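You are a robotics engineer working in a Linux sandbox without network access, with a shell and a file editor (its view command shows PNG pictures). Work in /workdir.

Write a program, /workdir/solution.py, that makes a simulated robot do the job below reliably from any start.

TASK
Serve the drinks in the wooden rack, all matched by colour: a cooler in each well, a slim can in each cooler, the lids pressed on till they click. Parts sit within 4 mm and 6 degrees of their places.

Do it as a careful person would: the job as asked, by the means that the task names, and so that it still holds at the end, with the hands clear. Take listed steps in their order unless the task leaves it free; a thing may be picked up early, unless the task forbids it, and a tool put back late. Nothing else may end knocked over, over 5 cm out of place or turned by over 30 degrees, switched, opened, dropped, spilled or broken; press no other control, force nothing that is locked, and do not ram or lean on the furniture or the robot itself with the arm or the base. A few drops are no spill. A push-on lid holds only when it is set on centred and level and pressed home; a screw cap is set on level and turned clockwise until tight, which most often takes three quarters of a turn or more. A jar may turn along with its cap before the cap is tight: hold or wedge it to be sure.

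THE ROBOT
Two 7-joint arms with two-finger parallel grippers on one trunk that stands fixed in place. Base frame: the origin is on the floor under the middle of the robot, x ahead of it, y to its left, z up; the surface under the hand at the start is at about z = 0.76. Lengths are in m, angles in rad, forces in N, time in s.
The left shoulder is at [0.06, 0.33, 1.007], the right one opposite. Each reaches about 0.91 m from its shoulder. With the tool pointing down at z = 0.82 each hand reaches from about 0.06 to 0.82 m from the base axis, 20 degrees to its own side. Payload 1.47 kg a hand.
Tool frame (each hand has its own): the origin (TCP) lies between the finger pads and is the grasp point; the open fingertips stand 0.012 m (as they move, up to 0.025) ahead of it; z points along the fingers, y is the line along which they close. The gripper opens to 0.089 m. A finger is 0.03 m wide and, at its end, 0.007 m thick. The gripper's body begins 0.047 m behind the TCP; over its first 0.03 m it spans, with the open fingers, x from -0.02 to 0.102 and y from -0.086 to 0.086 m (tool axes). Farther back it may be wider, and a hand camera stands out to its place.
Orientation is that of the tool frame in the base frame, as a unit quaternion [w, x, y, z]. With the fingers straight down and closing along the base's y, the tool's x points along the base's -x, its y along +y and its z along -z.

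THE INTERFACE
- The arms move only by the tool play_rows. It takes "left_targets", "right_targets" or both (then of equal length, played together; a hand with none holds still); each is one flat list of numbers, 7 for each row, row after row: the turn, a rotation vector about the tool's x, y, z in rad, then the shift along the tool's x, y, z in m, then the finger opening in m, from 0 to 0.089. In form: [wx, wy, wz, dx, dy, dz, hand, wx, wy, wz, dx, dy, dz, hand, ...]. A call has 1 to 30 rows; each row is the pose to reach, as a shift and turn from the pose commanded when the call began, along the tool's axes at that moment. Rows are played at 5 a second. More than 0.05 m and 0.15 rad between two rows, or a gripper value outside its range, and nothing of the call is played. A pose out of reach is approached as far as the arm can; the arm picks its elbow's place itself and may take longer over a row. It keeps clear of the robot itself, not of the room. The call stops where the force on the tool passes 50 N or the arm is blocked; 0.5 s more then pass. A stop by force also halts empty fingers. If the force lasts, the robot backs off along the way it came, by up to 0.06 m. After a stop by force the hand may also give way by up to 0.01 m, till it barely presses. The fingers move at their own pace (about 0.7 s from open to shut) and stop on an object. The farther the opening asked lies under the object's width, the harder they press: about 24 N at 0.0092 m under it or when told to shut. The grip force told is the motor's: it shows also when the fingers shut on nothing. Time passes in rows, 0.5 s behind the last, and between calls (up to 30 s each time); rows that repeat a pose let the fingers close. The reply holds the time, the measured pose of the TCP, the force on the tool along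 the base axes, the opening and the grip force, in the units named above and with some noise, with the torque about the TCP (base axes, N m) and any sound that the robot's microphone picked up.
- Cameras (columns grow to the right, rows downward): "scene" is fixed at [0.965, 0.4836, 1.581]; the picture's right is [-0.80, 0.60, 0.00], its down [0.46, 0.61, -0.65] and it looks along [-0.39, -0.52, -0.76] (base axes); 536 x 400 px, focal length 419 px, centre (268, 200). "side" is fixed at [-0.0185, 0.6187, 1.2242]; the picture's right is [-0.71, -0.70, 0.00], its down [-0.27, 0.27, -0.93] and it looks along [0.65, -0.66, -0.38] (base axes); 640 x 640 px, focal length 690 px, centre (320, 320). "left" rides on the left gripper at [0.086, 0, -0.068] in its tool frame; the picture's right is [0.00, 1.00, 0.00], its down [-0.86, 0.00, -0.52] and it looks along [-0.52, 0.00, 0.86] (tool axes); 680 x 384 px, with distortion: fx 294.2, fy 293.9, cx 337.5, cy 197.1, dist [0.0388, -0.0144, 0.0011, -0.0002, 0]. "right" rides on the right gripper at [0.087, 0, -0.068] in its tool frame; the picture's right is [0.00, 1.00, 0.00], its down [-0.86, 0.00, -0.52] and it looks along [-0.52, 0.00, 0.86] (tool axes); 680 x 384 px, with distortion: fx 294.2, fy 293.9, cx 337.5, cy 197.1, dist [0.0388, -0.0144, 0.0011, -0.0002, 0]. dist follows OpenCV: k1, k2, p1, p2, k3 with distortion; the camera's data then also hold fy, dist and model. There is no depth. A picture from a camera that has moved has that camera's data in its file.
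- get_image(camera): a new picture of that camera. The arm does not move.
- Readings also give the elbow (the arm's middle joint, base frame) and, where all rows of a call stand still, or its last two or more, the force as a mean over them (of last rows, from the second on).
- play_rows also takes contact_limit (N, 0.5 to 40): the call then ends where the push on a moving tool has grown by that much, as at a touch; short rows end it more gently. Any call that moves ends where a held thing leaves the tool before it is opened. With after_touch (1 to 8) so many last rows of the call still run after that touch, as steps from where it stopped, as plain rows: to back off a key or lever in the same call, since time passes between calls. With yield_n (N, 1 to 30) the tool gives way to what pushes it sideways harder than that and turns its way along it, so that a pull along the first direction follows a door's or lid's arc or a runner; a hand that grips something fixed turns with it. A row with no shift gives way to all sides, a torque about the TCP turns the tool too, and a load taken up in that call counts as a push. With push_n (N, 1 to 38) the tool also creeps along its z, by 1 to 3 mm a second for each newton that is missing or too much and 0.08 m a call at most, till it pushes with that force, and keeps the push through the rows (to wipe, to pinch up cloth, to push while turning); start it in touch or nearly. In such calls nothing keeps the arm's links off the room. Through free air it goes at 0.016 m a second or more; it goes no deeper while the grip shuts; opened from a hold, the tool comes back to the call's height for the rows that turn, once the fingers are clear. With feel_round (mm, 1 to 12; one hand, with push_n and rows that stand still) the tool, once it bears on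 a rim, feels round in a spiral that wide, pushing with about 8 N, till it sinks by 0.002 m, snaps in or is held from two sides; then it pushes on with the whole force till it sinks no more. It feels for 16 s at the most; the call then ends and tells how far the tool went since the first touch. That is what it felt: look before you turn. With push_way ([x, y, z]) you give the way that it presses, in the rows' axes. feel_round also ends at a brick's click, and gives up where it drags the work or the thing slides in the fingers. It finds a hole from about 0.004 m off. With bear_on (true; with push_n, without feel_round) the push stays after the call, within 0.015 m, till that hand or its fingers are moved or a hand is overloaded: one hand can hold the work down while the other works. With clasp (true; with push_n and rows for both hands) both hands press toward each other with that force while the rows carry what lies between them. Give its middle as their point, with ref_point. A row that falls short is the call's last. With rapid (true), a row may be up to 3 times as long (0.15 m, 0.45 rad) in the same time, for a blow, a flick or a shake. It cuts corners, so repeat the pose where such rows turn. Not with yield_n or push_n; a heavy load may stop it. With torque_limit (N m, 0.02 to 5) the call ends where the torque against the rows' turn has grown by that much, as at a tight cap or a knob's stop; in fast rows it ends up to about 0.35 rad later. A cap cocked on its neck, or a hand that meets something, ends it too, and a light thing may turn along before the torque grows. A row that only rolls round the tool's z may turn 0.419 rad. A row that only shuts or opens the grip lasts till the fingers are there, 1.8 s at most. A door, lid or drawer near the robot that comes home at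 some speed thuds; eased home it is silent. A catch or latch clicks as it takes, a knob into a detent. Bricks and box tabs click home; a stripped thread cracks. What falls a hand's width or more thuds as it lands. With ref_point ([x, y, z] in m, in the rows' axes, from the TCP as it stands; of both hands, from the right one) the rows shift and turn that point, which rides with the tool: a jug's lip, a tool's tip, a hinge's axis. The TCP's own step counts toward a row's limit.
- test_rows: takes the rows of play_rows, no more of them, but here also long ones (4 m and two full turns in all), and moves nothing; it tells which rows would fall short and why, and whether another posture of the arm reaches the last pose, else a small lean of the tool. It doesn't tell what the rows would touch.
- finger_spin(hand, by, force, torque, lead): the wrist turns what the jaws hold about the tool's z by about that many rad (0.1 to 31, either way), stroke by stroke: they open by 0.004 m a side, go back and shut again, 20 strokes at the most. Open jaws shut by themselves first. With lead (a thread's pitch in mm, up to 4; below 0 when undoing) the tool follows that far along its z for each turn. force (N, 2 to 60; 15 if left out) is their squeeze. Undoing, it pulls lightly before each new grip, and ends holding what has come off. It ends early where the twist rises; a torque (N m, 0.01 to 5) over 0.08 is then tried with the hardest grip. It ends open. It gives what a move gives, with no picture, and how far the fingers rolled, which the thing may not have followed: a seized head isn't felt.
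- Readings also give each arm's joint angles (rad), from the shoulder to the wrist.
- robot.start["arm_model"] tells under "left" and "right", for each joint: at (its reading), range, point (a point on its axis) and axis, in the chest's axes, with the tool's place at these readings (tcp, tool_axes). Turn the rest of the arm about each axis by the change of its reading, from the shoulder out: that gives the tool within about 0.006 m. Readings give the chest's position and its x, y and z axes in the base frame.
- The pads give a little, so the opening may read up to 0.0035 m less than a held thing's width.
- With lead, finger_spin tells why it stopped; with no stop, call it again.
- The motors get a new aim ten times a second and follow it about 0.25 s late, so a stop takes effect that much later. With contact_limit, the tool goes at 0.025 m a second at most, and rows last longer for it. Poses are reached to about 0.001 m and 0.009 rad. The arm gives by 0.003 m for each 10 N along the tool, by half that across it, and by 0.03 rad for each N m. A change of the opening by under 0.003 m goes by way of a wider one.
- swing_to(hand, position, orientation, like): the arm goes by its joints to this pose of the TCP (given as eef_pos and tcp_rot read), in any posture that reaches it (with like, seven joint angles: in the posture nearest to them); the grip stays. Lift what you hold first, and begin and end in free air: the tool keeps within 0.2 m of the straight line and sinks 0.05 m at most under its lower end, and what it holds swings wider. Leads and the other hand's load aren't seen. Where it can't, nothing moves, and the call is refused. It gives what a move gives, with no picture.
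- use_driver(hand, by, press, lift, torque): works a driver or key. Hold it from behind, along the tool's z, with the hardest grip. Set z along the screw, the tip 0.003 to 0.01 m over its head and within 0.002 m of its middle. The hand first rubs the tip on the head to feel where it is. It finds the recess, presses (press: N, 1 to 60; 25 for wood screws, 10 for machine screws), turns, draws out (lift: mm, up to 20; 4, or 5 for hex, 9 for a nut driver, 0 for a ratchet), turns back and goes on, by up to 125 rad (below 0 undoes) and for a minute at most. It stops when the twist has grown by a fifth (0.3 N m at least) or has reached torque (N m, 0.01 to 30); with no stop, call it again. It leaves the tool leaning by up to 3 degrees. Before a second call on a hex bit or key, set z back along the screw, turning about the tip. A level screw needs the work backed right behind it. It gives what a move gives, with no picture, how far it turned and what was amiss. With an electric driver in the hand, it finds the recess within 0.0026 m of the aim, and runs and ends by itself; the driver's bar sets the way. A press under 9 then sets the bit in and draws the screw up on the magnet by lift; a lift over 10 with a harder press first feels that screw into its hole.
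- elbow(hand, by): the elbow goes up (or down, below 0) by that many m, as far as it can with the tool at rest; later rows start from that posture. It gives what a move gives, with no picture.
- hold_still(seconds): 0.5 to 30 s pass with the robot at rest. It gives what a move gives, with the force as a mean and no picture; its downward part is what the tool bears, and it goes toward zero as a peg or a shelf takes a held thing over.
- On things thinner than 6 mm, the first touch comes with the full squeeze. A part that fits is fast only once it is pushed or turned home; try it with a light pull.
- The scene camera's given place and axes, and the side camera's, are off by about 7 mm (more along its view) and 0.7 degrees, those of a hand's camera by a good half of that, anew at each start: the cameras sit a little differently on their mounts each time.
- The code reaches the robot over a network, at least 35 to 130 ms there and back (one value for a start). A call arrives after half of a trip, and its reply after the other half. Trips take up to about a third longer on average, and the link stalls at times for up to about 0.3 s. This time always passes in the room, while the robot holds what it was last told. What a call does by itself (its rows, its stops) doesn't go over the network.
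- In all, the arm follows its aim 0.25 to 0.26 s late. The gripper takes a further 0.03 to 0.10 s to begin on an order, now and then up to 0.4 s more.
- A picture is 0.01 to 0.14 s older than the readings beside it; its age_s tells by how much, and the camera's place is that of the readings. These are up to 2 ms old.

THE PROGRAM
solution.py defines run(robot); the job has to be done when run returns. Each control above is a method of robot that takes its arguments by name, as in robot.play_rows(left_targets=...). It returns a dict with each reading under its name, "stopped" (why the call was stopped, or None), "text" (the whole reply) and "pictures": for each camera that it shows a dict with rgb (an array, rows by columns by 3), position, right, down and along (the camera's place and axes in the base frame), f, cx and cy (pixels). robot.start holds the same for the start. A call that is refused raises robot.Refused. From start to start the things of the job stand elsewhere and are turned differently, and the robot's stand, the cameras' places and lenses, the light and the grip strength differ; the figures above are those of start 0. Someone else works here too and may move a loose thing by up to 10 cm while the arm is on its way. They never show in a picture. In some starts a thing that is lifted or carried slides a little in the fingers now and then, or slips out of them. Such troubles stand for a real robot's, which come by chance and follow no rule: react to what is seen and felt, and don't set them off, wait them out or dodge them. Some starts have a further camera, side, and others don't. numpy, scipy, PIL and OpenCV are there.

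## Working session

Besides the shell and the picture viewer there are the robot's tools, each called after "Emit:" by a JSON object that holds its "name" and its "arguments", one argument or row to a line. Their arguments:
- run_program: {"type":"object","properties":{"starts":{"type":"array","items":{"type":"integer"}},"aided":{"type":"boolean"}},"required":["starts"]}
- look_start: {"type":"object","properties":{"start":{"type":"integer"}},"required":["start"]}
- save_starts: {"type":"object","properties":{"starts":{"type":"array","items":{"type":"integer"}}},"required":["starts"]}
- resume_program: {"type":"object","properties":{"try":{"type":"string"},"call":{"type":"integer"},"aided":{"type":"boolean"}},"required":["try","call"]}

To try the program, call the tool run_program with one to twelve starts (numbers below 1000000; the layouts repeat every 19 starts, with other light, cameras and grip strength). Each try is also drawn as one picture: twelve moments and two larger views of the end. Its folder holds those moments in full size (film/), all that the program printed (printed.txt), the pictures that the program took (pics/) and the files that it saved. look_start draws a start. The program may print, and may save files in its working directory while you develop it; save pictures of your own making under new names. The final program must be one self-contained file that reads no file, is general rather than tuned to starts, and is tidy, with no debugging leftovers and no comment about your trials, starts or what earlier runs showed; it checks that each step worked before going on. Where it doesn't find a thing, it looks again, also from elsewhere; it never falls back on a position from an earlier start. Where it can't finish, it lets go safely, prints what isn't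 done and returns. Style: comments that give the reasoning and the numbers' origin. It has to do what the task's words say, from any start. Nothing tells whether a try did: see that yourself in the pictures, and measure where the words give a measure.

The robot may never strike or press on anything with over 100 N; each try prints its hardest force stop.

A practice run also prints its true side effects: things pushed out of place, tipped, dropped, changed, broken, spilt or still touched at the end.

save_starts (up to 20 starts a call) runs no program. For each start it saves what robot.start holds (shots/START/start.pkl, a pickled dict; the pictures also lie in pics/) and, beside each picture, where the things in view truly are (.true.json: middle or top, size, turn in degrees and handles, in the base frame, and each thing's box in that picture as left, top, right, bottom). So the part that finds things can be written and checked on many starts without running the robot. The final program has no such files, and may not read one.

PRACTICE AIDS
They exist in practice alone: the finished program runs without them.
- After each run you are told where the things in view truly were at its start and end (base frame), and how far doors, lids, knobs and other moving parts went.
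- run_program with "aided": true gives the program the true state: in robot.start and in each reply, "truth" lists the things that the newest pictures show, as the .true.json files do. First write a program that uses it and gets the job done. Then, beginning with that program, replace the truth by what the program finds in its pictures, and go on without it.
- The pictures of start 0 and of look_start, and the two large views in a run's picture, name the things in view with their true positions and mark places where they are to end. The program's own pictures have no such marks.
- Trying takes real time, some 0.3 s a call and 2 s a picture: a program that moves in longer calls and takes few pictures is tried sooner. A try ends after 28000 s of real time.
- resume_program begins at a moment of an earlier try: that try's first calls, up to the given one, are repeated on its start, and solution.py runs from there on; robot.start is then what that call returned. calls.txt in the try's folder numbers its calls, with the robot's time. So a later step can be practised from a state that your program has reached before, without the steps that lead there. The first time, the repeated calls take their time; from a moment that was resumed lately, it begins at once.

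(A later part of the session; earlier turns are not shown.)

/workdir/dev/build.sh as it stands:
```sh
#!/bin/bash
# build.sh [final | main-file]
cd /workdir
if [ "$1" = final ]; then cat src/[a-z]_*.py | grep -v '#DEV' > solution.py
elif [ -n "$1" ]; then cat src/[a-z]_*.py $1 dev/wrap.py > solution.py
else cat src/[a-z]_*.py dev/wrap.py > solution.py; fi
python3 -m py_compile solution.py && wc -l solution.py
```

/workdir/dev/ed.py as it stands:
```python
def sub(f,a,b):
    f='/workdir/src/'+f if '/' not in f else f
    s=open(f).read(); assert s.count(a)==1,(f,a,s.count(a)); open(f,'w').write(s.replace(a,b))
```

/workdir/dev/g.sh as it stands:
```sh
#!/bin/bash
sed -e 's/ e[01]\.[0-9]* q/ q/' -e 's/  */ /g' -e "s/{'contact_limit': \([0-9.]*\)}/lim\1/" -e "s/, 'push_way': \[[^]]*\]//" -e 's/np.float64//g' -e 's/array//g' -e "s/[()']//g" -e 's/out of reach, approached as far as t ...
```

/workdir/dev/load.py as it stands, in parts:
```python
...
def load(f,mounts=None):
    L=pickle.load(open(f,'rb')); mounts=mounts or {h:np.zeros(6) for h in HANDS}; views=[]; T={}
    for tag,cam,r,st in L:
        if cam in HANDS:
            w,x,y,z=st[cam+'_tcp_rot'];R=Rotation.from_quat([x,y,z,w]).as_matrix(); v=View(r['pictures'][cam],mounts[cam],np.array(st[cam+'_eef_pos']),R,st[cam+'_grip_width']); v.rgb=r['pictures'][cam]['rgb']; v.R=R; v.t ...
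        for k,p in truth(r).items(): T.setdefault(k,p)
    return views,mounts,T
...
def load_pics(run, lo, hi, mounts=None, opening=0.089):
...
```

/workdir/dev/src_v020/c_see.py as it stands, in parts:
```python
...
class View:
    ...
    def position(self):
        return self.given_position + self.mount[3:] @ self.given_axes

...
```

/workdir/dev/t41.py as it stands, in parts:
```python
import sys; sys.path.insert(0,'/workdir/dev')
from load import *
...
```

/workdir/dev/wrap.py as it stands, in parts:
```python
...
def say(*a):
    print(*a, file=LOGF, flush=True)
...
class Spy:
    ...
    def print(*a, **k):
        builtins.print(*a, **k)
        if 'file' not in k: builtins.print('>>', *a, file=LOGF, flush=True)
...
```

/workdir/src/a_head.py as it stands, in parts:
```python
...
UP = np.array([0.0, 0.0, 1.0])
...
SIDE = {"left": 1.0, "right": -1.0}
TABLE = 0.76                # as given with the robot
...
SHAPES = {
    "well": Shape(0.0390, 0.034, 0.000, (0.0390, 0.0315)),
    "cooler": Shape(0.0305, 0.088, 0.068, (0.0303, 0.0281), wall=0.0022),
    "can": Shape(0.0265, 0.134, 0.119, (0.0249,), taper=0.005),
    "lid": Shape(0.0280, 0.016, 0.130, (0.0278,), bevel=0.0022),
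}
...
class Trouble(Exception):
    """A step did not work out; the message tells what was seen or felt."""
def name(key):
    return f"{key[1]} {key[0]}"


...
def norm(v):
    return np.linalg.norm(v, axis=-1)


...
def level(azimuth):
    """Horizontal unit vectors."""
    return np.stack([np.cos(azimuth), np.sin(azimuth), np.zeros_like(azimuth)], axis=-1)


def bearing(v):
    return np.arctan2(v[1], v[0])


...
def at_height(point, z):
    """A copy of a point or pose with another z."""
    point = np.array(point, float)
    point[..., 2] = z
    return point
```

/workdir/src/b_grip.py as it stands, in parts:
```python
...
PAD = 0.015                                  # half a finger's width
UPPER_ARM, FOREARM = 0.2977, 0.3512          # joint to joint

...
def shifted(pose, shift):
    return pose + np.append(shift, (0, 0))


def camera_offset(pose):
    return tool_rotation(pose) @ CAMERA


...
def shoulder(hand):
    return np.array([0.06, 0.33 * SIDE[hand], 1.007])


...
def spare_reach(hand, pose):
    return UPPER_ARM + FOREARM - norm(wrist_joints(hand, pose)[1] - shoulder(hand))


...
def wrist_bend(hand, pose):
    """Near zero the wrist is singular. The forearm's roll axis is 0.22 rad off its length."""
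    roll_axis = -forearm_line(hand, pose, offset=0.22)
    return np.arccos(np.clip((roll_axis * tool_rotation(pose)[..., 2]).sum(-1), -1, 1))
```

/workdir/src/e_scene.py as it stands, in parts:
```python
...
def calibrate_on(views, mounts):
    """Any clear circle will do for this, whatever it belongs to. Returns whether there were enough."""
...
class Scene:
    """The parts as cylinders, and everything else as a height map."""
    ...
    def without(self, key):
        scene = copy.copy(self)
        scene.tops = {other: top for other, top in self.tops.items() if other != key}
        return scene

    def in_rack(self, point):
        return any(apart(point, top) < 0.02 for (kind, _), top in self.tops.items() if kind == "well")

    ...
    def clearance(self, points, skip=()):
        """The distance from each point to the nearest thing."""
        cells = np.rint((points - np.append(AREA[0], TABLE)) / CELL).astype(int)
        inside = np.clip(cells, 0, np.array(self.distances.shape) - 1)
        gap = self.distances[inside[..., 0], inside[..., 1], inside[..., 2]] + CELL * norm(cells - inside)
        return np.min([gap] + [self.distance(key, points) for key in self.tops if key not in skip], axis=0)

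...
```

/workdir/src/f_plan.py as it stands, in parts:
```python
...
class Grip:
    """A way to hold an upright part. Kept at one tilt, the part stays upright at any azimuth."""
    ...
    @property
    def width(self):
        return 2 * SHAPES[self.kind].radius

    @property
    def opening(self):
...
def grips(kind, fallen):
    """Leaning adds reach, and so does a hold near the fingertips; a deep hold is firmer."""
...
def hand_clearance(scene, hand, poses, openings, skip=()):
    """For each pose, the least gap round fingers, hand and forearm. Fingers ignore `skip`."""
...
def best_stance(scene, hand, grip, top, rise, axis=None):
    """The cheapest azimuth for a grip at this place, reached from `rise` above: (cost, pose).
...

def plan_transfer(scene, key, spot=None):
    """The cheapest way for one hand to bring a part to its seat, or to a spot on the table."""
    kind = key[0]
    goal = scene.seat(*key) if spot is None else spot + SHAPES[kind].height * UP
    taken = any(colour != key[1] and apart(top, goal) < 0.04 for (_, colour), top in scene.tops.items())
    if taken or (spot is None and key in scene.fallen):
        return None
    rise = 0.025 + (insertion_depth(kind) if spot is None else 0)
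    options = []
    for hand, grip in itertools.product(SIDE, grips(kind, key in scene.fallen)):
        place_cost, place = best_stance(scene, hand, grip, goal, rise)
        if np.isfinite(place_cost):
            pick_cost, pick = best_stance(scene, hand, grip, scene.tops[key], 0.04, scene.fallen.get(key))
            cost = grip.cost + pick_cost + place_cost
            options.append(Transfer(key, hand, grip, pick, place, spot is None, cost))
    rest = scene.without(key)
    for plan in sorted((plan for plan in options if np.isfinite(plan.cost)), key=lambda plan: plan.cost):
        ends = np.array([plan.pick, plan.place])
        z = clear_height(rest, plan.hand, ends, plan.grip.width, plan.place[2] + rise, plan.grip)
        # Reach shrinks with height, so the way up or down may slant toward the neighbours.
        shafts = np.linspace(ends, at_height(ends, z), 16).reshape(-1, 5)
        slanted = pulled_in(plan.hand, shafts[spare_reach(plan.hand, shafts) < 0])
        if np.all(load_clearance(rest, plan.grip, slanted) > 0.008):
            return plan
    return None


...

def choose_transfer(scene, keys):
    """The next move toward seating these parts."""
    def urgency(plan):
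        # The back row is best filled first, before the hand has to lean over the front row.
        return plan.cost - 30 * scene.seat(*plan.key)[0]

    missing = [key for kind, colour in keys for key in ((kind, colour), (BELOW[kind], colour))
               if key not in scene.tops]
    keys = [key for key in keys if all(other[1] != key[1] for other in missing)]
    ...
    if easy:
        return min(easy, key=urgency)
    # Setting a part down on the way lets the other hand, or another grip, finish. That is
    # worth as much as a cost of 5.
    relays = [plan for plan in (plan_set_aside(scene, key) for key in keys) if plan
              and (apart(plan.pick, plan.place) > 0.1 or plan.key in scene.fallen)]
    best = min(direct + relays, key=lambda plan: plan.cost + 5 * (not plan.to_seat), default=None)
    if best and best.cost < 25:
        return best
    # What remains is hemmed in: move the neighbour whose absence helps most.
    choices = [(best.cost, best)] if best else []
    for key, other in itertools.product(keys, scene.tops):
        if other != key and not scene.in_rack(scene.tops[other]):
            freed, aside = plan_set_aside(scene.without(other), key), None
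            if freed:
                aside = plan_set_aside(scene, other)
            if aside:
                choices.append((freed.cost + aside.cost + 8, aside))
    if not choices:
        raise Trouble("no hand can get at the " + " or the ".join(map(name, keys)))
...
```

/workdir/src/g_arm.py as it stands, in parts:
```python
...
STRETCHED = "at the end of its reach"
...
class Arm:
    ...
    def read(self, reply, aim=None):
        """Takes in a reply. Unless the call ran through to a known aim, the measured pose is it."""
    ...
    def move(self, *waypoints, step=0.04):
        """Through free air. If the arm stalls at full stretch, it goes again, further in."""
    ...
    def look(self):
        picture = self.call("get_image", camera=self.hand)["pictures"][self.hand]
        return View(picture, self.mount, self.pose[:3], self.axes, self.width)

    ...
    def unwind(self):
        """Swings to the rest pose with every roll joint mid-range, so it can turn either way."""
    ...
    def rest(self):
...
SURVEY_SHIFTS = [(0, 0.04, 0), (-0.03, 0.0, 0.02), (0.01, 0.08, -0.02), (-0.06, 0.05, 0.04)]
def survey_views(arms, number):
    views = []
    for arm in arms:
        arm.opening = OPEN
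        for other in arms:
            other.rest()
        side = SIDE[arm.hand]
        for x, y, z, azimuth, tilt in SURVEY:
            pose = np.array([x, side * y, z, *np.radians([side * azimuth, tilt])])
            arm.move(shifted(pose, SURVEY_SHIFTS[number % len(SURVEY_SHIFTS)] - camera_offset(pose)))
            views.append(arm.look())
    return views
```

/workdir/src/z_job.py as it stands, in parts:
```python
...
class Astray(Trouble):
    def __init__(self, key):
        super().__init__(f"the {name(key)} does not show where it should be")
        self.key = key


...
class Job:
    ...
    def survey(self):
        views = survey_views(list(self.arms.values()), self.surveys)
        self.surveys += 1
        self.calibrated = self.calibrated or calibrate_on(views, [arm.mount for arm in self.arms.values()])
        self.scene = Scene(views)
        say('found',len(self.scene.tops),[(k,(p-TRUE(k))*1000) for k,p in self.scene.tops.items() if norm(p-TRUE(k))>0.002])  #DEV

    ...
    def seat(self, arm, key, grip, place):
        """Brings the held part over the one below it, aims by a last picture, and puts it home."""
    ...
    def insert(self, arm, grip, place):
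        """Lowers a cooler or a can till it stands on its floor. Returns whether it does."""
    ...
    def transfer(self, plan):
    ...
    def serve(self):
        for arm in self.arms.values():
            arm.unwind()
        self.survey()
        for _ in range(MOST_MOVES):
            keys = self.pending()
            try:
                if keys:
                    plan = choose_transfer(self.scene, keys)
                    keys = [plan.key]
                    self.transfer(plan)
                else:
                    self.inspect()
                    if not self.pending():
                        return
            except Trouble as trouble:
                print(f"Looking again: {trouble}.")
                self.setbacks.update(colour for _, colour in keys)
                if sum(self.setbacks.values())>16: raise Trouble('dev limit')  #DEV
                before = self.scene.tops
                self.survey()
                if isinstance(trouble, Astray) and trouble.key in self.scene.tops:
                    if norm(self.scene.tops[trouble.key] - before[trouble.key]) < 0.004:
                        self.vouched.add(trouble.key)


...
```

```bash
cd /workdir/dev; python3 - <<'EOF'
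from ed import sub
sub('g_arm.py','''            arm.move(shifted(pose, SURVEY_SHIFTS[number % len(SURVEY_SHIFTS)] - camera_offset(pose)))
            views.append(arm.look())
''','''            try:
                arm.move(shifted(pose, SURVEY_SHIFTS[number % len(SURVEY_SHIFTS)] - camera_offset(pose)))
            except Trouble:
                if arm.stopped != STRETCHED:
                    raise
            # Where a joint's end has stopped the arm, the picture serves as well.
            views.append(arm.look())
            if arm.stopped:
                arm.unwind()
''')
EOF
cat > t42.py <<'EOF'
import sys; sys.path.insert(0,'/workdir/dev')
from load import *
run=sys.argv[1]
views,mounts=load_pics(run,1,9999)
starts=[i for i,v in enumerate(views) if v.hand=='left' and i+23<len(views) and all(w.hand=='left' for w in views[i:i+12]) and all(w.hand=='right' for w in views[i+12:i+24]) and v.position[2]>1.15 and v.position[1]>0.33]
calibrate_on(views[starts[0]:starts[0]+24],list(mounts.values()))
S=[Scene(views[i:i+24]) for i in starts]
out=[]
for a,b in zip(S,S[1:]):
    out.append([(name(k),(a.tops[k][:2]*1000).round().tolist(),(p[:2]*1000).round().tolist()) for k,p in b.tops.items() if k in a.tops and k[0]!='well' and not b.in_rack(p) and norm(p-a.tops[k])>0.003])
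print(run,[len(s.tops) for s in S],out,open(f'/workdir/runs/{run}/printed.txt').read().replace('\n',' ').replace('Looking again: ','').replace('does not show where it should be','?')[:-30])
EOF
nproc; for s in 042_start501 042_start502 042_start505 042_start506 042_start507 042_start508 042_start509 042_start510 039_start411 039_start413 039_start415; do echo $s; done | xargs -P 4 -n 1 python3 t42.py
```

```text
2
042_start505 [16, 16] [[('blue cooler', [858.0, -6.0], [902.0, 23.0])]] the blue cooler ?
042_start502 [16, 16] [[('red lid', [731.0, 120.0], [669.0, 130.0])]] the red lid ?
042_start501 [16, 16] [[('green cooler', [655.0, 155.0], [632.0, 153.0])]] the right hand lost what it held
xargs: python3: terminated by signal 9
```

```bash
cd /workdir; cmp solution.py dev/final_039.py && echo same; free -m | head -2; git -C /workdir status 2>/dev/null | head -1; grep -n "Where a joint's end" -B7 -A5 src/g_arm.py; cd dev; for s in 042_start506 042_start507 042_start508 042_start509 042_start510 039_start415; do timeout 150 python3 t42.py $s; done
```

```text
same
               total        used        free      shared  buff/cache   available
Mem:            3984         285        3786          13          73        3699
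168-        for x, y, z, azimuth, tilt in SURVEY:
169-            pose = np.array([x, side * y, z, *np.radians([side * azimuth, tilt])])
170-            try:
171-                arm.move(shifted(pose, SURVEY_SHIFTS[number % len(SURVEY_SHIFTS)] - camera_offset(pose)))
172-            except Trouble:
173-                if arm.stopped != STRETCHED:
174-                    raise
175:            # Where a joint's end has stopped the arm, the picture serves as well.
176-            views.append(arm.look())
177-            if arm.stopped:
178-                arm.unwind()
179-    return views
042_start506 [16, 16] [[('yellow cooler', [747.0, 66.0], [723.0, 8.0])]] the yellow cooler ?
042_start507 [16, 16] [[('blue lid', [658.0, 247.0], [602.0, 226.0])]] the blue lid ?
042_start508 [16, 16] [[('green lid', [550.0, 257.0], [544.0, 186.0])]] the green lid ?
042_start509 [16, 16, 16] [[('red cooler', [563.0, 277.0], [662.0, -55.0])], [('yellow lid', [747.0, 294.0], [729.0, 211.0])]] the left hand was at the end of its reach. the yellow lid ?
042_start510 [16, 16] [[('blue lid', [641.0, 253.0], [631.0, 155.0])]] the blue lid ?
039_start415 [16, 16] [[('yellow lid', [733.0, 252.0], [649.0, 223.0])]] the yellow lid ?
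```

```bash
cd /workdir/dev; python3 - <<'EOF'
from ed import sub
sub('f_plan.py','''    def width(self):
        return 2 * SHAPES[self.kind].radius
''','''    def width(self):
        """The diameter, or a chord where the pads' front corners end short of the axis."""
        return 2 * np.sqrt(SHAPES[self.kind].radius ** 2 - max(self.ahead - CORNER, 0) ** 2)
''')
sub('b_grip.py','''UPPER_ARM, FOREARM =''','''CORNER = 0.025                               # from the TCP to a pad's front corner, on a part
UPPER_ARM, FOREARM =''')
sub('f_plan.py','''def plan_transfer(scene, key, spot=None):''','''def plan_transfer(scene, key, spot=None, holds=None):''')
sub('f_plan.py','''itertools.product(SIDE, grips(kind, key in scene.fallen)):''','''itertools.product(SIDE, holds or grips(kind, key in scene.fallen)):''')
sub('f_plan.py','''def choose_transfer(scene, keys):''','''def plan_draw_in(scene, key):
    """Brings a part that no firm grip reaches 4 cm nearer, held by the pads' front corners alone."""
    kind, top = key[0], scene.tops[key]
    away = min((top - shoulder(hand) for hand in SIDE), key=norm)
    spot = at_height(top - 0.04 * level(bearing(away)), TABLE)
    room = scene.without(key).clearance(spot + 0.02 * UP) - SHAPES[kind].radius
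    if kind == "lid" or key in scene.fallen or norm(away) < 0.9 or room < 0.005:
        return None
    # The arm is longest at a lean of about 60 degrees. 12 mm short of the axis the corners
    # press 25 degrees askew, which their friction still bears.
    holds = [Grip(kind, np.radians(tilt), CORNER + short, 0.01, 500 * short)
             for tilt, short in itertools.product((52, 60), (-0.004, 0, 0.004, 0.008, 0.012))]
    return plan_transfer(scene, key, spot, holds)


def choose_transfer(scene, keys):''')
sub('f_plan.py','''        return best
    # What remains is hemmed in''','''        return best
    for plan in filter(None, (plan_draw_in(scene, key) for key in keys)):
        return plan
    # What remains is hemmed in''')
EOF
cat > t43.py <<'EOF'
import sys; sys.path.insert(0,'/workdir/dev')
from load import *
views,mounts=load_pics('039_start421',149,205)
views=views[:24]; print([v.tag for v in views])
calibrate_on(views,list(mounts.values()))
sc=Scene(views); key=('cooler','blue'); print(len(sc.tops),sc.tops[key]*1000)
pickle.dump(sc.__dict__,open('/tmp/sc421b.pkl','wb'))
t=time.time(); p=choose_transfer(sc,[key]); print(p,time.time()-t, spare_reach(p.hand,p.pick)*1000, p.grip.width)
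for y in (-0.03,0,0.03):
  for x in np.arange(0.89,0.945,0.005):
    sc.tops[key]=np.array([x,y,0.848]); p=plan_draw_in(sc,key)
    print('%.3f %.2f'%(x,y), p and '%s t%.0f a%.0f c%.1f sp%.1f'%(p.hand,np.degrees(p.grip.tilt),p.grip.ahead*1000,p.cost,spare_reach(p.hand,p.pick)*1000),end=' | ')
  print()
EOF
python3 t43.py
```

```text
['149', '151', '154', '156', '158', '160', '162', '164', '167', '169', '171', '173', '176', '179', '181', '183', '185', '187', '189', '191', '194', '196', '198', '200']
16 [923.94   0.62 848.17]Traceback (most recent call last):
  File "/workdir/dev/t43.py", line 8, in <module>
    t=time.time(); p=choose_transfer(sc,[key]); print(p,time.time()-t, spare_reach(p.hand,p.pick)*1000, p.grip.width)
                     ~~~~~~~~~~~~~~~^^^^^^^^^^
  File "<string>", line 1033, in choose_transfer
load.Trouble: no hand can get at the blue cooler
```

```bash
cd /workdir/dev; cat > t44.py <<'EOF'
import sys; sys.path.insert(0,'/workdir/dev')
from load import *
sc=Scene.__new__(Scene); sc.__dict__.update(pickle.load(open('/tmp/sc421b.pkl','rb')))
key=('cooler','blue'); top=sc.tops[key]
away=min((top - shoulder(hand) for hand in SIDE), key=norm); spot = at_height(top - 0.04 * level(bearing(away)), TABLE)
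print(norm(away), sc.without(key).clearance(spot + 0.02 * UP)-0.0305)
for hand in SIDE:
  for tilt in (47,52,56,60,66):
    for ahead in (0.033,0.037):
        g=Grip('cooler',np.radians(tilt),ahead,0.01,0); az=bearing(top-shoulder(hand))
        pose=g.pose(top,np.array([az])); 
        print(hand,tilt,ahead,'spare %.1f %.1f'%(spare_reach(hand,pose)[0]*1000,spare_reach(hand,shifted(pose,0.04*UP))[0]*1000),'gap %.1f'%(hand_clearance(sc,hand,pose,(g.width,g.opening),[key])[0]*1000),'bend %.2f'%wrist_bend(hand,pose)[0], '%.1f'%best_stance(sc,hand,g,top,0.04)[0], '%.1f'%best_stance(sc,hand,g,spot+0.088*UP,0.025)[0])
EOF
python3 t44.py
```

```text
0.938139082962441 0.034692024052026496
left 47 0.033 spare -12.7 -10.6 gap 0.0 bend 0.45 inf 1.0
left 47 0.037 spare -8.8 -6.6 gap 0.0 bend 0.45 inf 0.9
left 52 0.033 spare -5.9 -2.5 gap 0.0 bend 0.33 inf 4.8
left 52 0.037 spare -2.0 1.5 gap 0.0 bend 0.33 inf 4.0
left 56 0.033 spare -2.4 2.2 gap 0.0 bend 0.23 inf inf
left 56 0.037 spare 1.6 6.2 gap 0.0 bend 0.16 inf inf
left 60 0.033 spare -0.6 5.1 gap 0.0 bend 0.13 inf inf
left 60 0.037 spare 3.4 9.1 gap 0.0 bend 0.04 inf inf
left 66 0.033 spare -1.1 6.2 gap 0.0 bend 0.01 inf inf
left 66 0.037 spare 2.8 10.1 gap 0.0 bend 0.10 inf inf
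right 47 0.033 spare -13.2 -11.0 gap 9.5 bend 0.45 inf 2.6
right 47 0.037 spare -9.2 -7.0 gap 9.7 bend 0.45 inf 2.0
right 52 0.033 spare -6.4 -2.9 gap -8.8 bend 0.33 inf inf
right 52 0.037 spare -2.4 1.1 gap -10.0 bend 0.33 inf inf
right 56 0.033 spare -2.8 1.7 gap -22.7 bend 0.23 inf inf
right 56 0.037 spare 1.1 5.7 gap -24.1 bend 0.17 inf inf
right 60 0.033 spare -1.0 4.6 gap -28.8 bend 0.13 inf inf
right 60 0.037 spare 2.9 8.6 gap -30.1 bend 0.04 inf inf
right 66 0.033 spare -1.5 5.7 gap -30.3 bend 0.01 inf inf
right 66 0.037 spare 2.4 9.7 gap -31.1 bend 0.09 inf inf
```

```bash
cd /workdir/dev; cat > t45.py <<'EOF'
import sys; sys.path.insert(0,'/workdir/dev')
from load import *
sc=Scene.__new__(Scene); sc.__dict__.update(pickle.load(open('/tmp/sc421b.pkl','rb')))
key=('cooler','blue'); rest=sc.without(key)
xs=np.arange(0.86,0.945,0.005)
print('      ',''.join('%-2d '%(round(x*1000)%100) for x in xs))
for y in np.arange(0.08,-0.121,-0.02):
  row=''
  for x in xs:
    sc.tops[key]=np.array([x,y,0.848])
    if rest.clearance(np.array([x,y,0.78]))<0.03: row+='#  '; continue
    ok=[h for g in grips('cooler',False) for h in SIDE if np.isfinite(best_stance(sc,h,g,sc.tops[key],0.04)[0])]
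    p=None if ok else plan_draw_in(sc,key)
    row+=('o  ' if ok else '%s%d'%(p.hand[0],p.grip.ahead*1000) if p else '.  ')
  print('%+.2f '%y,row,flush=True)
EOF
python3 t45.py
```

```text
       60 65 70 75 80 85 90 95 0  5  10 15 20 25 30 35 40 
+0.08  #  #  #  #  #  #  #  #  #  #  #  #  #  #  #  #  #  
+0.06  .  .  .  .  .  .  .  .  .  .  #  #  #  #  #  #  #  
+0.04  o  o  o  o  o  o  o  .  l37l37.  #  #  #  #  #  #  
+0.02  o  o  o  o  o  o  r33r37l37r37.  .  .  .  #  #  #  
-0.00  o  o  o  o  o  o  o  r25r25r29r37.  .  .  .  .  .  
-0.02  o  o  o  o  o  o  o  o  o  r25r29r33r37r37.  .  .  
-0.04  o  o  o  o  o  o  o  o  o  o  o  r21r29r33r37.  .  
-0.06  o  o  o  o  o  o  o  o  o  o  o  o  r21r25r29r33r37
-0.08  o  o  o  o  o  o  o  o  o  o  o  o  o  o  r33r37r33
-0.10  o  o  o  o  o  o  o  o  o  o  o  o  o  o  o  r37r37
-0.12  #  #  #  o  o  o  o  o  o  o  o  o  o  o  o  o  .  
```

```bash
cd /workdir; cat > dev/m_far.py <<'EOF'


def run(robot):
    job = Job(robot)
    for arm in job.arms.values():
        arm.unwind()
    job.survey()
    key = ("cooler", "blue")
    holds = [Grip("cooler", np.radians(t), 0.037, 0.01, 0) for t in (52, 60)]
    def stage(x, y):
        plan = plan_transfer(job.scene, key, np.array([x, y, TABLE]), holds)
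        say("STAGE", plan)
        job.transfer(plan)
    for x, y in ((0.918, -0.022), (0.912, -0.018)):
        try:
            stage(x, y)
            job.survey()
            plan = choose_transfer(job.scene, [key]); say("PLAN", plan, spare_reach(plan.hand, plan.pick))
            job.transfer(plan)
        except Trouble as t:
            print(t); job.survey()
    plan = choose_transfer(job.scene, [key]); say("PLAN", plan)
    job.transfer(plan)
EOF
bash dev/build.sh dev/m_far.py
```

```text
1614 solution.py
```

Emit:
{"name": "resume_program", "arguments": {
  "try": "039_start421",
  "call": 108,
  "aided": true
}}

```text
start 421: the program ran to its end; ended at 317 s after 51 calls; force stops 0; side effects: none; picture: runs/046_start421/film.png
truly, at the start (base frame, m): drinks rack middle [0.739, -0.232, 0.777], turned -91.0 degrees; red can cooler middle [0.54, 0.116, 0.809], turned -91.0 degrees; slim red can middle [0.627, -0.066, 0.832], turned -111.0 degrees; yellow can cooler middle [0.721, 0.021, 0.809], turned -91.0 degrees; slim yellow can middle [0.537, 0.026, 0.832], turned -97.0 degrees; green can cooler middle [0.632, 0.114, 0.809], turned -91.0 degrees; slim green can middle [0.535, -0.064, 0.832], turned -83.0 degrees; blue can cooler middle [0.887, 0.012, 0.804], turned 170.0 degrees; slim blue can middle [0.629, 0.024, 0.832], turned -69.0 degrees; red can lid middle [0.724, 0.111, 0.773], turned -91.0 degrees; yellow can lid middle [0.726, 0.201, 0.773], turned -91.0 degrees; green can lid middle [0.542, 0.206, 0.773], turned -91.0 degrees; blue can lid middle [0.634, 0.204, 0.773], turned -91.0 degrees; salt shaker middle [0.59, -0.31, 0.804], turned -90.0 degrees; tumbler middle [0.61, -0.45, 0.806], turned -90.0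 degrees; serving tray middle [0.631, 0.069, 0.764], turned -91.0 degrees
truly, at the end (base frame, m): drinks rack middle [0.739, -0.232, 0.777], turned -91.0 degrees; red can cooler middle [0.692, -0.182, 0.818], turned -151.0 degrees; slim red can middle [0.627, -0.066, 0.832], turned -111.0 degrees; yellow can cooler middle [0.691, -0.28, 0.818], turned -123.0 degrees; slim yellow can middle [0.537, 0.026, 0.832], turned -97.0 degrees; green can cooler middle [0.787, -0.186, 0.818], turned -124.0 degrees; slim green can middle [0.535, -0.064, 0.832], turned -83.0 degrees; blue can cooler middle [0.887, 0.012, 0.804], turned 170.0 degrees; slim blue can middle [0.629, 0.024, 0.832], turned -69.0 degrees; red can lid middle [0.724, 0.111, 0.773], turned -91.0 degrees; yellow can lid middle [0.726, 0.201, 0.773], turned -91.0 degrees; green can lid middle [0.542, 0.206, 0.773], turned -91.0 degrees; blue can lid middle [0.634, 0.204, 0.773], turned -91.0 degrees; salt shaker middle [0.59, -0.31, 0.804], turned -90.0 degrees; tumbler middle [0.61, -0.45, 0.806], turned -90.0 degrees
truly, parts that move: selector tape button slides from 0 (shut) to 3 (open) mm: -0 at the start, -0 to -0 on the way, -0 at the end; selector second input button slides from 0 (shut) to 3 (open) mm: -0 at the start, -0 to -0 on the way, -0 at the end; selector fifth input button slides from 0 (shut) to 3 (open) mm: -0 at the start, -0 to -0 on the way, -0 at the end; selector sixth input button slides from 0 (shut) to 3 (open) mm: -0 at the start, -0 to -0 on the way, -0 at the end; orange can ring pull turns from 0 (shut) to 100 (open) degrees: -0 at the start, -0 to -0 on the way, -0 at the end; cassette slot flap turns from 0 (shut) to 90 (open) degrees: -0 at the start, -0 to -0 on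 the way, -0 at the end; sound switch slides from 0 (shut) to 7 (open) mm: 0 at the start, 0 to 0 on the way, 0 at the end; repeat switch slides from 0 (shut) to 7 (open) mm: 0 at the start, 0 to 0 on the way, 0 at the end
Traceback (most recent call last):
  File "solution.py", line 1607, in run
    try: _run(SPY)
         ~~~~^^^^^
  File "solution.py", line 1540, in run
    stage(x, y)
    ~~~~~^^^^^^
  File "solution.py", line 1537, in stage
    job.transfer(plan)
    ~~~~~~~~~~~~^^^^^^
  File "solution.py", line 1445, in transfer
    arm, grip = self.take_turn(plan.hand), plan.grip
                               ^^^^^^^^^
AttributeError: 'NoneType' object has no attribute 'hand'
```

```bash
cd /workdir; cp dev/final_039.py solution.py; R=$(ls runs | tail -1); echo $R; bash dev/g.sh $R | sed -n '/^STAGE/,$p' | grep -v " pic " | grep -vE "g8[89]\.[0-9]/0" | sed 's/ F \[[^]]*\]//; s/ q\[[^]]*\]//' | cut -c1-230 | head -90
```

```text
046_start421
STAGE None
>> Traceback most recent call last:
 File "solution.py", line 1607, in run
 try: _runSPY
 ~~~~^^^^^
 File "solution.py", line 1540, in run
 stagex, y
 ~~~~~^^^^^^
 File "solution.py", line 1537, in stage
 job.transferplan
 ~~~~~~~~~~~~^^^^^^
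 File "solution.py", line 1445, in transfer
 arm, grip = self.take_turnplan.hand, plan.grip
 ^^^^^^^^^
AttributeError: NoneType object has no attribute hand

real time 129 cpu 38
```

```bash
cd /workdir/dev; cat > t46.py <<'EOF'
import sys; sys.path.insert(0,'/workdir/dev')
from load import *
sc=Scene.__new__(Scene); sc.__dict__.update(pickle.load(open('/tmp/sc421b.pkl','rb')))
key=('cooler','blue')
holds = [Grip("cooler", np.radians(t), a, 0.01, 0) for t in (47,52,56,60) for a in (0.033,0.037)]
for src in ((0.887,0.012),(0.875,-0.025)):
  for x,y in ((0.90,0.0),(0.905,0.0),(0.91,0.0),(0.905,-0.01),(0.91,-0.01),(0.915,-0.01),(0.91,-0.02),(0.915,-0.02),(0.92,-0.02),(0.915,-0.035),(0.92,-0.04)):
    sc.tops[key]=np.array([*src,0.848]); p=plan_transfer(sc,key,np.array([x,y,TABLE]),holds)
    sc.tops[key]=np.array([x,y,0.848]); q=plan_draw_in(sc,key)
    f=lambda p:p and '%s t%.0f a%.0f c%.1f'%(p.hand,np.degrees(p.grip.tilt),p.grip.ahead*1000,p.cost)
    print(src,x,y,f(p),'|',f(q))
EOF
python3 t46.py
```

```text
(0.887, 0.012) 0.9 0.0 right t56 a37 c2.7 | right t52 a25 c6.2
(0.887, 0.012) 0.905 0.0 None | right t52 a29 c8.2
(0.887, 0.012) 0.91 0.0 None | right t52 a37 c10.9
(0.887, 0.012) 0.905 -0.01 None | right t52 a29 c5.7
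(0.887, 0.012) 0.91 -0.01 None | right t52 a33 c8.0
(0.887, 0.012) 0.915 -0.01 None | right t52 a37 c10.2
(0.887, 0.012) 0.91 -0.02 None | right t52 a29 c6.0
(0.887, 0.012) 0.915 -0.02 None | right t52 a33 c8.1
(0.887, 0.012) 0.92 -0.02 None | right t52 a37 c10.4
(0.887, 0.012) 0.915 -0.035 None | right t52 a25 c4.5
(0.887, 0.012) 0.92 -0.04 None | right t52 a29 c6.9
(0.875, -0.025) 0.9 0.0 None | right t52 a25 c6.2
(0.875, -0.025) 0.905 0.0 None | right t52 a29 c8.2
(0.875, -0.025) 0.91 0.0 None | right t52 a37 c10.9
(0.875, -0.025) 0.905 -0.01 None | right t52 a29 c5.7
(0.875, -0.025) 0.91 -0.01 None | right t52 a33 c8.0
(0.875, -0.025) 0.915 -0.01 None | right t52 a37 c10.2
(0.875, -0.025) 0.91 -0.02 None | right t52 a29 c6.0
(0.875, -0.025) 0.915 -0.02 None | right t52 a33 c8.1
(0.875, -0.025) 0.92 -0.02 None | right t52 a37 c10.4
(0.875, -0.025) 0.915 -0.035 None | right t52 a25 c4.5
(0.875, -0.025) 0.92 -0.04 None | right t52 a29 c6.9
```

```bash
cd /workdir; cat > dev/m_far.py <<'EOF'


_pending = Job.pending
def pending(self):
    keys = _pending(self)
    if keys and keys[0][0] != "cooler": raise Trouble("test ends: coolers done")
    if not hasattr(self, "staged"):
        self.staged = True
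        key = ("cooler", "yellow")
        holds = [Grip("cooler", np.radians(t), 0.037, 0.01, 0) for t in (52, 56)]
        for x, y in ((0.918, -0.022), (0.915, -0.02), (0.912, -0.02), (0.91, -0.02)):
            plan = plan_transfer(self.scene, key, np.array([x, y, TABLE]), holds)
            say("STAGE", x, y, plan)
            if plan:
                try: self.transfer(plan)
                except Trouble as t: print("staging:", t); self.survey()
                break
    return keys
Job.pending = pending
EOF
cat > dev/t47.py <<'EOF'
import sys; sys.path.insert(0,'/workdir/dev')
from load import *
views,mounts=load_pics('042_start500',1,70); views=views[:24]
calibrate_on(views,list(mounts.values())); sc=Scene(views); key=('cooler','yellow'); print(sc.tops[key])
holds = [Grip("cooler", np.radians(t), 0.037, 0.01, 0) for t in (52, 56)]
for x, y in ((0.918, -0.022), (0.915, -0.02), (0.912, -0.02), (0.91, -0.02)):
    p=plan_transfer(sc,key,np.array([x,y,TABLE]),holds); print(x,y,p and (p.hand,p.cost,p.grip.tilt))
EOF
python3 dev/t47.py; bash dev/build.sh dev/m_far.py
```

```text
[ 0.86 -0.    0.85]
0.918 -0.022 None
0.915 -0.02 None
0.912 -0.02 None
0.91 -0.02 ('left', np.float64(20.816350917420003), np.float64(0.9075712110370514))
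1610 solution.py
```

```bash
cd /workdir; python3 - <<'EOF'
s=open('dev/m_far.py').read()
s=s.replace('''        key = ("cooler", "yellow")
''','''        self.transfer(plan_transfer(self.scene, ("cooler", "blue")))
        keys.remove(("cooler", "blue"))
        key = ("cooler", "yellow")
''')
open('dev/m_far.py','w').write(s)
s=open('dev/t47.py').read()
s=s.replace("holds =","sc.tops['cooler','blue']=sc.seat('cooler','blue')\nholds =",1)
open('dev/t47.py','w').write(s)
EOF
python3 dev/t47.py; bash dev/build.sh dev/m_far.py
```

```text
[ 0.86 -0.    0.85]
0.918 -0.022 None
0.915 -0.02 None
0.912 -0.02 None
0.91 -0.02 ('left', np.float64(20.816350917420003), np.float64(0.9075712110370514))
1612 solution.py
```

Emit:
{"name": "resume_program", "arguments": {
  "try": "042_start500",
  "call": 1,
  "aided": true
}}

```text
start 500: the program ran to its end; ended at 332 s after 161 calls; force stops 0; side effects: none; picture: runs/047_start500/film.png
truly, at the start (base frame, m): drinks rack middle [0.742, -0.235, 0.777], turned -91.0 degrees; red can cooler middle [0.563, 0.105, 0.809], turned -90.0 degrees; slim red can middle [0.655, -0.075, 0.832], turned -110.0 degrees; yellow can cooler middle [0.863, 0.0, 0.804], turned 64.0 degrees; slim yellow can middle [0.563, 0.015, 0.832], turned -96.0 degrees; green can cooler middle [0.644, 0.105, 0.809], turned -168.0 degrees; slim green can middle [0.563, -0.075, 0.832], turned -82.0 degrees; blue can cooler middle [0.747, -0.075, 0.809], turned -90.0 degrees; slim blue can middle [0.655, 0.015, 0.832], turned -68.0 degrees; red can lid middle [0.733, 0.122, 0.773], turned -93.0 degrees; yellow can lid middle [0.747, 0.195, 0.773], turned -90.0 degrees; green can lid middle [0.563, 0.195, 0.773], turned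 -90.0 degrees; blue can lid middle [0.644, 0.195, 0.773], turned 20.0 degrees; salt shaker middle [0.59, -0.31, 0.804], turned -90.0 degrees; serving tray middle [0.655, 0.06, 0.764], turned -90.0 degrees; tumbler middle [0.61, -0.45, 0.806], turned -90.0 degrees
truly, at the end (base frame, m): drinks rack middle [0.741, -0.236, 0.777], turned -91.0 degrees; red can cooler middle [0.692, -0.188, 0.818], turned -159.0 degrees; slim red can middle [0.655, -0.075, 0.832], turned -110.0 degrees; yellow can cooler middle [0.693, -0.284, 0.818], turned 71.0 degrees; slim yellow can middle [0.563, 0.015, 0.832], turned -96.0 degrees; green can cooler middle [0.788, -0.19, 0.818], turned -127.0 degrees; slim green can middle [0.563, -0.075, 0.832], turned -82.0 degrees; blue can cooler middle [0.789, -0.285, 0.818], turned -106.0 degrees; slim blue can middle [0.655, 0.015, 0.832], turned -68.0 degrees; red can lid middle [0.733, 0.122, 0.773], turned -93.0 degrees; yellow can lid middle [0.747, 0.195, 0.773], turned -90.0 degrees; green can lid middle [0.563, 0.195, 0.773], turned -90.0 degrees; blue can lid middle [0.644, 0.195, 0.773], turned 20.0 degrees; salt shaker middle [0.59, -0.31, 0.804], turned -90.0 degrees; tumbler middle [0.61, -0.45, 0.806], turned -90.0 degrees; popcorn scoop middle [0.78, -0.47, 0.781], turned -82.0 degrees
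truly, parts that move: orange can ring pull turns from 0 (shut) to 100 (open) degrees: -0 at the start, -0 to -0 on the way, -0 at the end; cassette slot flap turns from 0 (shut) to 90 (open) degrees: -0 at the start, -0 to -0 on the way, -0 at the end; tracking knob turns from -90 (shut) to 90 (open) degrees: -0 at the start, -0 to -0 on the way, -0 at the end; sound switch slides from 0 (shut) to 7 (open) mm: 0 at the start, 0 to 0 on the way, 0 at the end; repeat switch slides from 0 (shut) to 7 (open) mm: 0 at the start, 0 to 0 on the way, 0 at the end; key lock switch slides from 0 (shut) to 7 (open) mm: 0 at the start, 0 to 0 on the way, 0 at the end; recorder record button slides from 0 (shut) to 2 (open) mm: -0 at the start, -0 to -0 on the way, -0 at the end
Had to stop: test ends: coolers done.
Not in place: red can, yellow can, green can, blue can, red lid, yellow lid, green lid, blue lid.
```

```bash
cd /workdir; cp dev/final_039.py solution.py; R=$(ls runs | tail -1); echo $R; bash dev/g.sh $R | awk '/^STAGE/{print substr($0,1,30)} /^pick/{p=($3=="yellow"); print; next} p' | grep -v " pic " | grep -vE "g8[89]\.[0-9]/0" | sed 's/ F \[[^]]*\]//; s/ q\[[^]]*\]//' | cut -c1-200 | head -90
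```

```text
047_start500
pick cooler, blue right tilt 10 cost 0.9 True
STAGE 0.918 -0.022 None
STAGE 0.915 -0.02 None
STAGE 0.912 -0.02 None
STAGE 0.91 -0.02 Transferkey=c
pick cooler, yellow left tilt 52 cost 21.1 False
measure cooler, yellow moved, [-0. , 0.1], err, [-0.6, -0. ], size -0.2 sup 1.00
72 L 5 t145 [828.9 14. 974. ] az-23 t52.1 g70.0/0 
73 L 11 t149 [827.7 14.7 887. ] az-23 t52.0 g70.0/0 lim5 
75 L 7 t152 [827.4 14.8 837.9] az-23 t52.1 g70.0/0 lim5 [yellow cooler rel [38.6 0. 10.1] tilt 0]
77 L 1 t153 [827.5 14.6 837.4] az-22 t52.1 g53.3/23 [yellow cooler rel [38.4 -0.3 10.6] tilt 0]
78 L 8 t155 [874.7 -6.4 877. ] az-22 t52.0 g53.3/23 [yellow cooler rel [38.2 -0.3 11. ] tilt 0]
79 L 4 t157 [874.5 -6. 853. ] az-23 t52.0 g53.3/23 lim3 [yellow cooler rel [38.5 -0.2 10. ] tilt 0]
80 L 10 t160 [875. -5.7 837.3] az-23 t52.4 g53.3/23 lim3 TOUCH [yellow cooler rel [39.1 -0.3 10.7] tilt 0]
81 L 1 t160 [875. -5.6 837.2] az-22 t51.9 g69.1/0 [yellow cooler rel [39.2 -0.5 10.8] tilt 0]
82 L 9 t163 [875.3 -5.5 880.2] az-22 t51.9 g69.1/0 lim8 
83 L 8 t165 [875.9 -5.6 974.4] az-22 t51.9 g69.1/0 
measure cooler, yellow moved, [ 0.1, -0.9], err, [-0.9, 0.1], size -0.3 sup 0.94
85 L 28 t173 [ 359.5 377.9 1139.2] az0 t17.5 g69.1/0 
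pick cooler, green right tilt 28 cost 3.7 True
pick cooler, red right tilt 10 cost 1.4 True
pick cooler, yellow right tilt 52 cost 7.7 False
129 R 17 t277 [881.9 -29.1 973.3] az35 t51.8 g75.2/0 
measure cooler, yellow moved, [ 0.2, -0.4], err, [-0.7, -0.3], size -1.5 sup 1.00
131 R 4 t278 [885.4 -37.1 973.6] az35 t51.8 g75.2/0 
132 R 11 t282 [886.1 -37.6 887.5] az35 t51.8 g75.2/0 lim5 
134 R 7 t285 [886. -38.2 837.6] az35 t52.2 g75.2/0 lim5 [yellow cooler rel [30.3 -0.1 10.4] tilt 0]
136 R 1 t286 [886.2 -38.5 838.1] az35 t52.3 g57.5/22 [yellow cooler rel [30.4 0.3 9.9] tilt 0]
137 R 7 t288 [848.5 -51.3 868. ] az35 t52.1 g57.5/22 [yellow cooler rel [30.8 -0.4 10. ] tilt 0]
138 R 2 t289 [848.2 -51.4 853.5] az35 t52.5 g57.5/22 lim3 [yellow cooler rel [31.1 -0.4 10.5] tilt 0]
139 R 10 t292 [848.8 -51.4 838. ] az35 t52.6 g57.5/22 lim3 TOUCH [yellow cooler rel [30.6 -0.1 10. ] tilt 0]
140 R 1 t293 [848.8 -51.4 838. ] az35 t52.6 g74.2/0 [yellow cooler rel [30.6 -0.1 10. ] tilt 0]
141 R 9 t295 [847.8 -51.2 879.8] az35 t52.6 g74.2/0 lim8 [yellow cooler rel [ 31.3 -0.9 -31.8] tilt 0]
142 R 8 t297 [873.4 -34.1 974.4] az35 t52.4 g74.2/0 
measure cooler, yellow moved, [1.4, 0.4], err, [-0.2, -0.1], size -0.4 sup 1.00
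pick cooler, yellow right tilt 42 cost 5.4 True
144 R 7 t300 [856.5 -40.3 974.1] az20 t42.1 g74.2/0 
measure cooler, yellow moved, [0.1, 0.1], err, [-0.1, -0. ], size -0.9 sup 1.00
146 R 4 t302 [865.3 -37.3 973.5] az20 t41.9 g74.2/0 
147 R 11 t306 [866.6 -37.1 887.4] az20 t41.9 g74.2/0 lim5 [yellow cooler rel [ 8. 0.4 -39.4] tilt 0]
149 R 7 t308 [866.4 -36.6 836.5] az20 t41.9 g74.2/0 lim5 [yellow cooler rel [ 8. -0.1 11.5] tilt 0]
151 R 1 t309 [866.1 -36.8 835.7] az20 t41.9 g58.8/25 [yellow cooler rel [ 8.4 -0. 12.3] tilt 0]
152 R 16 t314 [ 774. -136.3 982.9] az22 t41.8 g58.8/24 [yellow cooler rel [ 8.7 0.1 12.1] tilt 0]
153 R 15 t317 [ 580.4 -340.6 984. ] az27 t42.0 g58.8/25 [yellow cooler rel [ 8.4 -0.2 12. ] tilt 0]
measure well, yellow moved, [-1.3, -1.3], err, [nan, nan], size 3.9 sup 0.79
155 R 8 t320 [ 685.7 -288. 983.7] az27 t41.9 g58.8/24 [yellow cooler rel [ 8.3 0.3 12.3] tilt 0]
156 R 14 t325 [ 685. -288.3 873.4] az27 t41.9 g58.8/24 lim4 [yellow cooler rel [ 8.2 0.7 11.6] tilt 0]
157 R 8 t327 [ 685.8 -287.6 849.9] az27 t41.9 g58.8/24 lim10 TOUCH [yellow cooler rel [ 8. -0. 12.1] tilt 0]
inserted [0.5 0.1 0.2 2.4 0.2]
158 R 1 t328 [ 685.8 -287.6 849.9] az27 t41.9 g74.9/0 [yellow cooler rel [ 8. -0. 12.1] tilt 0]
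159 R 9 t331 [ 685.7 -288.7 893.8] az27 t41.9 g74.9/0 lim8 [yellow cooler rel [ 8.6 0.9 -31.8] tilt 0]
160 R 6 t332 [ 675.1 -293.4 973.7] az27 t41.9 g74.9/0 
measure cooler, yellow moved, [ 0.1, -0. ], err, [-0.3, -0.1], size 1.1 sup 0.83
>> Had to stop: test ends: coolers done.
>> Not in place: red can, yellow can, green can, blue can, red lid, yellow lid, green lid, blue lid.
real time 500 cpu 54
```

```bash
cd /workdir/dev; python3 - <<'EOF'
from ed import sub
sub('b_grip.py','''CORNER = 0.025                               # from the TCP to a pad's front corner, on a part
''','''CORNER = 0.024                               # from the TCP to the front corner of a pad that holds a part
''')
sub('f_plan.py','''    """Brings a part that no firm grip reaches 4 cm nearer, held by the pads' front corners alone."""
''','''    """Brings a part at the edge of reach 4 cm nearer, held by the pads' front corners alone."""
''')
sub('f_plan.py','''norm(away) < 0.9 or room''','''norm(away) < 0.85 or room''')
sub('f_plan.py','''    # The arm is longest at a lean of about 60 degrees. 12 mm short of the axis the corners
    # press 25 degrees askew, which their friction still bears.
    holds = [Grip(kind, np.radians(tilt), CORNER + short, 0.01, 500 * short)
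             for tilt, short in itertools.product((52, 60), (-0.004, 0, 0.004, 0.008, 0.012))]
''','''    # More lean would straighten the wrist. 13 mm short of the axis, the corners press 25 degrees
    # askew, which their friction still bears.
    holds = [Grip(kind, np.radians(tilt), CORNER + short, 0.01, (max(short, 0) / 0.005) ** 2)
             for tilt, short in itertools.product((47, 52, 56), (-0.003, 0.001, 0.005, 0.009, 0.013))]
''')
sub('f_plan.py','''    for plan in filter(None, (plan_draw_in(scene, key) for key in keys)):
        return plan
    # What remains is hemmed in: move the neighbour whose absence helps most.
    choices = [(best.cost, best)] if best else []
''','''    # What remains is far off or hemmed in: draw it nearer, or move the neighbour that hinders most.
    choices = [(plan.cost, plan) for plan in (best, *(plan_draw_in(scene, key) for key in keys)) if plan]
''')
EOF
python3 t45.py; sed -n '/^def plan_draw_in/,$p' ../src/f_plan.py; cat t5.py | head -40
```

```text
       60 65 70 75 80 85 90 95 0  5  10 15 20 25 30 35 40 
+0.08  #  #  #  #  #  #  #  #  #  #  #  #  #  #  #  #  #  
+0.06  .  .  .  .  .  .  .  .  .  .  #  #  #  #  #  #  #  
+0.04  o  o  o  o  o  o  o  l33l33l37.  #  #  #  #  #  #  
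+0.02  o  o  o  o  o  o  l29l29l33r37.  .  .  .  #  #  #  
-0.00  o  o  o  o  o  o  o  r29r29r29r37.  .  .  .  .  .  
-0.02  o  o  o  o  o  o  o  o  o  r25r29r29r33r37.  .  .  
-0.04  o  o  o  o  o  o  o  o  o  o  o  r25r29r29r33r37.  
-0.06  o  o  o  o  o  o  o  o  o  o  o  o  r29r25r29r33r37
-0.08  o  o  o  o  o  o  o  o  o  o  o  o  o  o  r29r33r33
-0.10  o  o  o  o  o  o  o  o  o  o  o  o  o  o  o  r29r33
-0.12  #  #  #  o  o  o  o  o  o  o  o  o  o  o  o  o  r29
def plan_draw_in(scene, key):
    """Brings a part at the edge of reach 4 cm nearer, held by the pads' front corners alone."""
    kind, top = key[0], scene.tops[key]
    away = min((top - shoulder(hand) for hand in SIDE), key=norm)
    spot = at_height(top - 0.04 * level(bearing(away)), TABLE)
    room = scene.without(key).clearance(spot + 0.02 * UP) - SHAPES[kind].radius
    if kind == "lid" or key in scene.fallen or norm(away) < 0.85 or room < 0.005:
        return None
    # More lean would straighten the wrist. 13 mm short of the axis, the corners press 25 degrees
    # askew, which their friction still bears.
    holds = [Grip(kind, np.radians(tilt), CORNER + short, 0.01, (max(short, 0) / 0.005) ** 2)
             for tilt, short in itertools.product((47, 52, 56), (-0.003, 0.001, 0.005, 0.009, 0.013))]
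    return plan_transfer(scene, key, spot, holds)


def choose_transfer(scene, keys):
    """The next move toward seating these parts."""
    def urgency(plan):
        # The back row is best filled first, before the hand has to lean over the front row.
        return plan.cost - 30 * scene.seat(*plan.key)[0]

    missing = [key for kind, colour in keys for key in ((kind, colour), (BELOW[kind], colour))
               if key not in scene.tops]
    keys = [key for key in keys if all(other[1] != key[1] for other in missing)]
    if not keys:
        raise Trouble("no picture shows the " + " or the ".join(map(name, missing)))
    direct = [plan for plan in (plan_transfer(scene, key) for key in keys) if plan]
    # 12 is the cost of 5 mm of room, or of several lesser drawbacks together.
    easy = [plan for plan in direct if plan.cost < 12]
    if easy:
        return min(easy, key=urgency)
    # Setting a part down on the way lets the other hand, or another grip, finish. That is
    # worth as much as a cost of 5.
    relays = [plan for plan in (plan_set_aside(scene, key) for key in keys) if plan
              and (apart(plan.pick, plan.place) > 0.1 or plan.key in scene.fallen)]
    best = min(direct + relays, key=lambda plan: plan.cost + 5 * (not plan.to_seat), default=None)
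    if best and best.cost < 25:
        return best
    # What remains is far off or hemmed in: draw it nearer, or move the neighbour that hinders most.
    choices = [(plan.cost, plan) for plan in (best, *(plan_draw_in(scene, key) for key in keys)) if plan]
    for key, other in itertools.product(keys, scene.tops):
        if other != key and not scene.in_rack(scene.tops[other]):
            freed, aside = plan_set_aside(scene.without(other), key), None
            if freed:
                aside = plan_set_aside(scene, other)
            if aside:
                choices.append((freed.cost + aside.cost + 8, aside))
    if not choices:
        raise Trouble("no hand can get at the " + " or the ".join(map(name, keys)))
    return min(choices, key=lambda choice: choice[0])[1]
from load import *
from layouts import layout
def synth(s):
    L=layout(s); T=truth({'truth':list(L.values())})
    g=ground_grid(*AREA,CELL); H=np.full(g.shape[:2],TABLE); H[g[...,0]<0.34]=np.nan
    r=np.array(L['drinks rack']['centre']); ty=L['serving tray']['centre'][1] if 'serving tray' in L else r[1]+0.29
    H[(abs(g[...,0]-r[0])<0.105)&(abs(g[...,1]-r[1])<0.105)]=RACK
    for c,rad,z in (((0.715,r[1]+0.617),0.128,0.895),((0.855,ty+0.075),0.038,0.885),((0.59,r[1]-0.08),0.024,0.85),((0.61,r[1]-0.22),0.04,0.85)): H[apart(g,np.array(c))<rad]=z
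    H[(g[...,0]>0.965)]=0.85
    sc=Scene.__new__(Scene); sc.tops=T; sc.fallen={}; sc.map_clutter(H,np.ones(H.shape,bool)); return sc
def simulate(sc):
    out=[]
    for kind in BELOW:
        while True:
            keys=[(kind,c) for c in COLOURS if not sc.is_placed(kind,c)]
            if not keys: break
            t=time.time(); p=choose_transfer(sc,keys)
            gap=hand_clearance(sc,p.hand,p.pick[None],(p.grip.width,p.grip.opening),[p.key])[0]
            s=f"{p.key[1][0]}{p.key[0][:2]}:{p.hand[0].upper()}{np.degrees(p.grip.tilt):.0f}"
            if p.cost>7 or gap<0.009: s+=f"(c{p.cost:.0f} g{gap*1000:.0f} a{p.grip.ahead*1000:.0f} d{p.grip.depth*1000:.0f} r{spare_reach(p.hand,p.pick)*1000:.0f})"
            if not p.to_seat: s+='>%.2f,%.2f'%tuple(p.place[:2])
            out.append(s); sc.tops[p.key]=p.grip.top(p.place)
            if len(out)>24: return out
    return out
if __name__=='__main__':
  for s in (map(int,sys.argv[1:]) if sys.argv[1:] else range(19)):
    t=time.time()
    try: print(s,' '.join(simulate(synth(s))),'%.0fs'%(time.time()-t))
    except Trouble as e: print(s,e)
```

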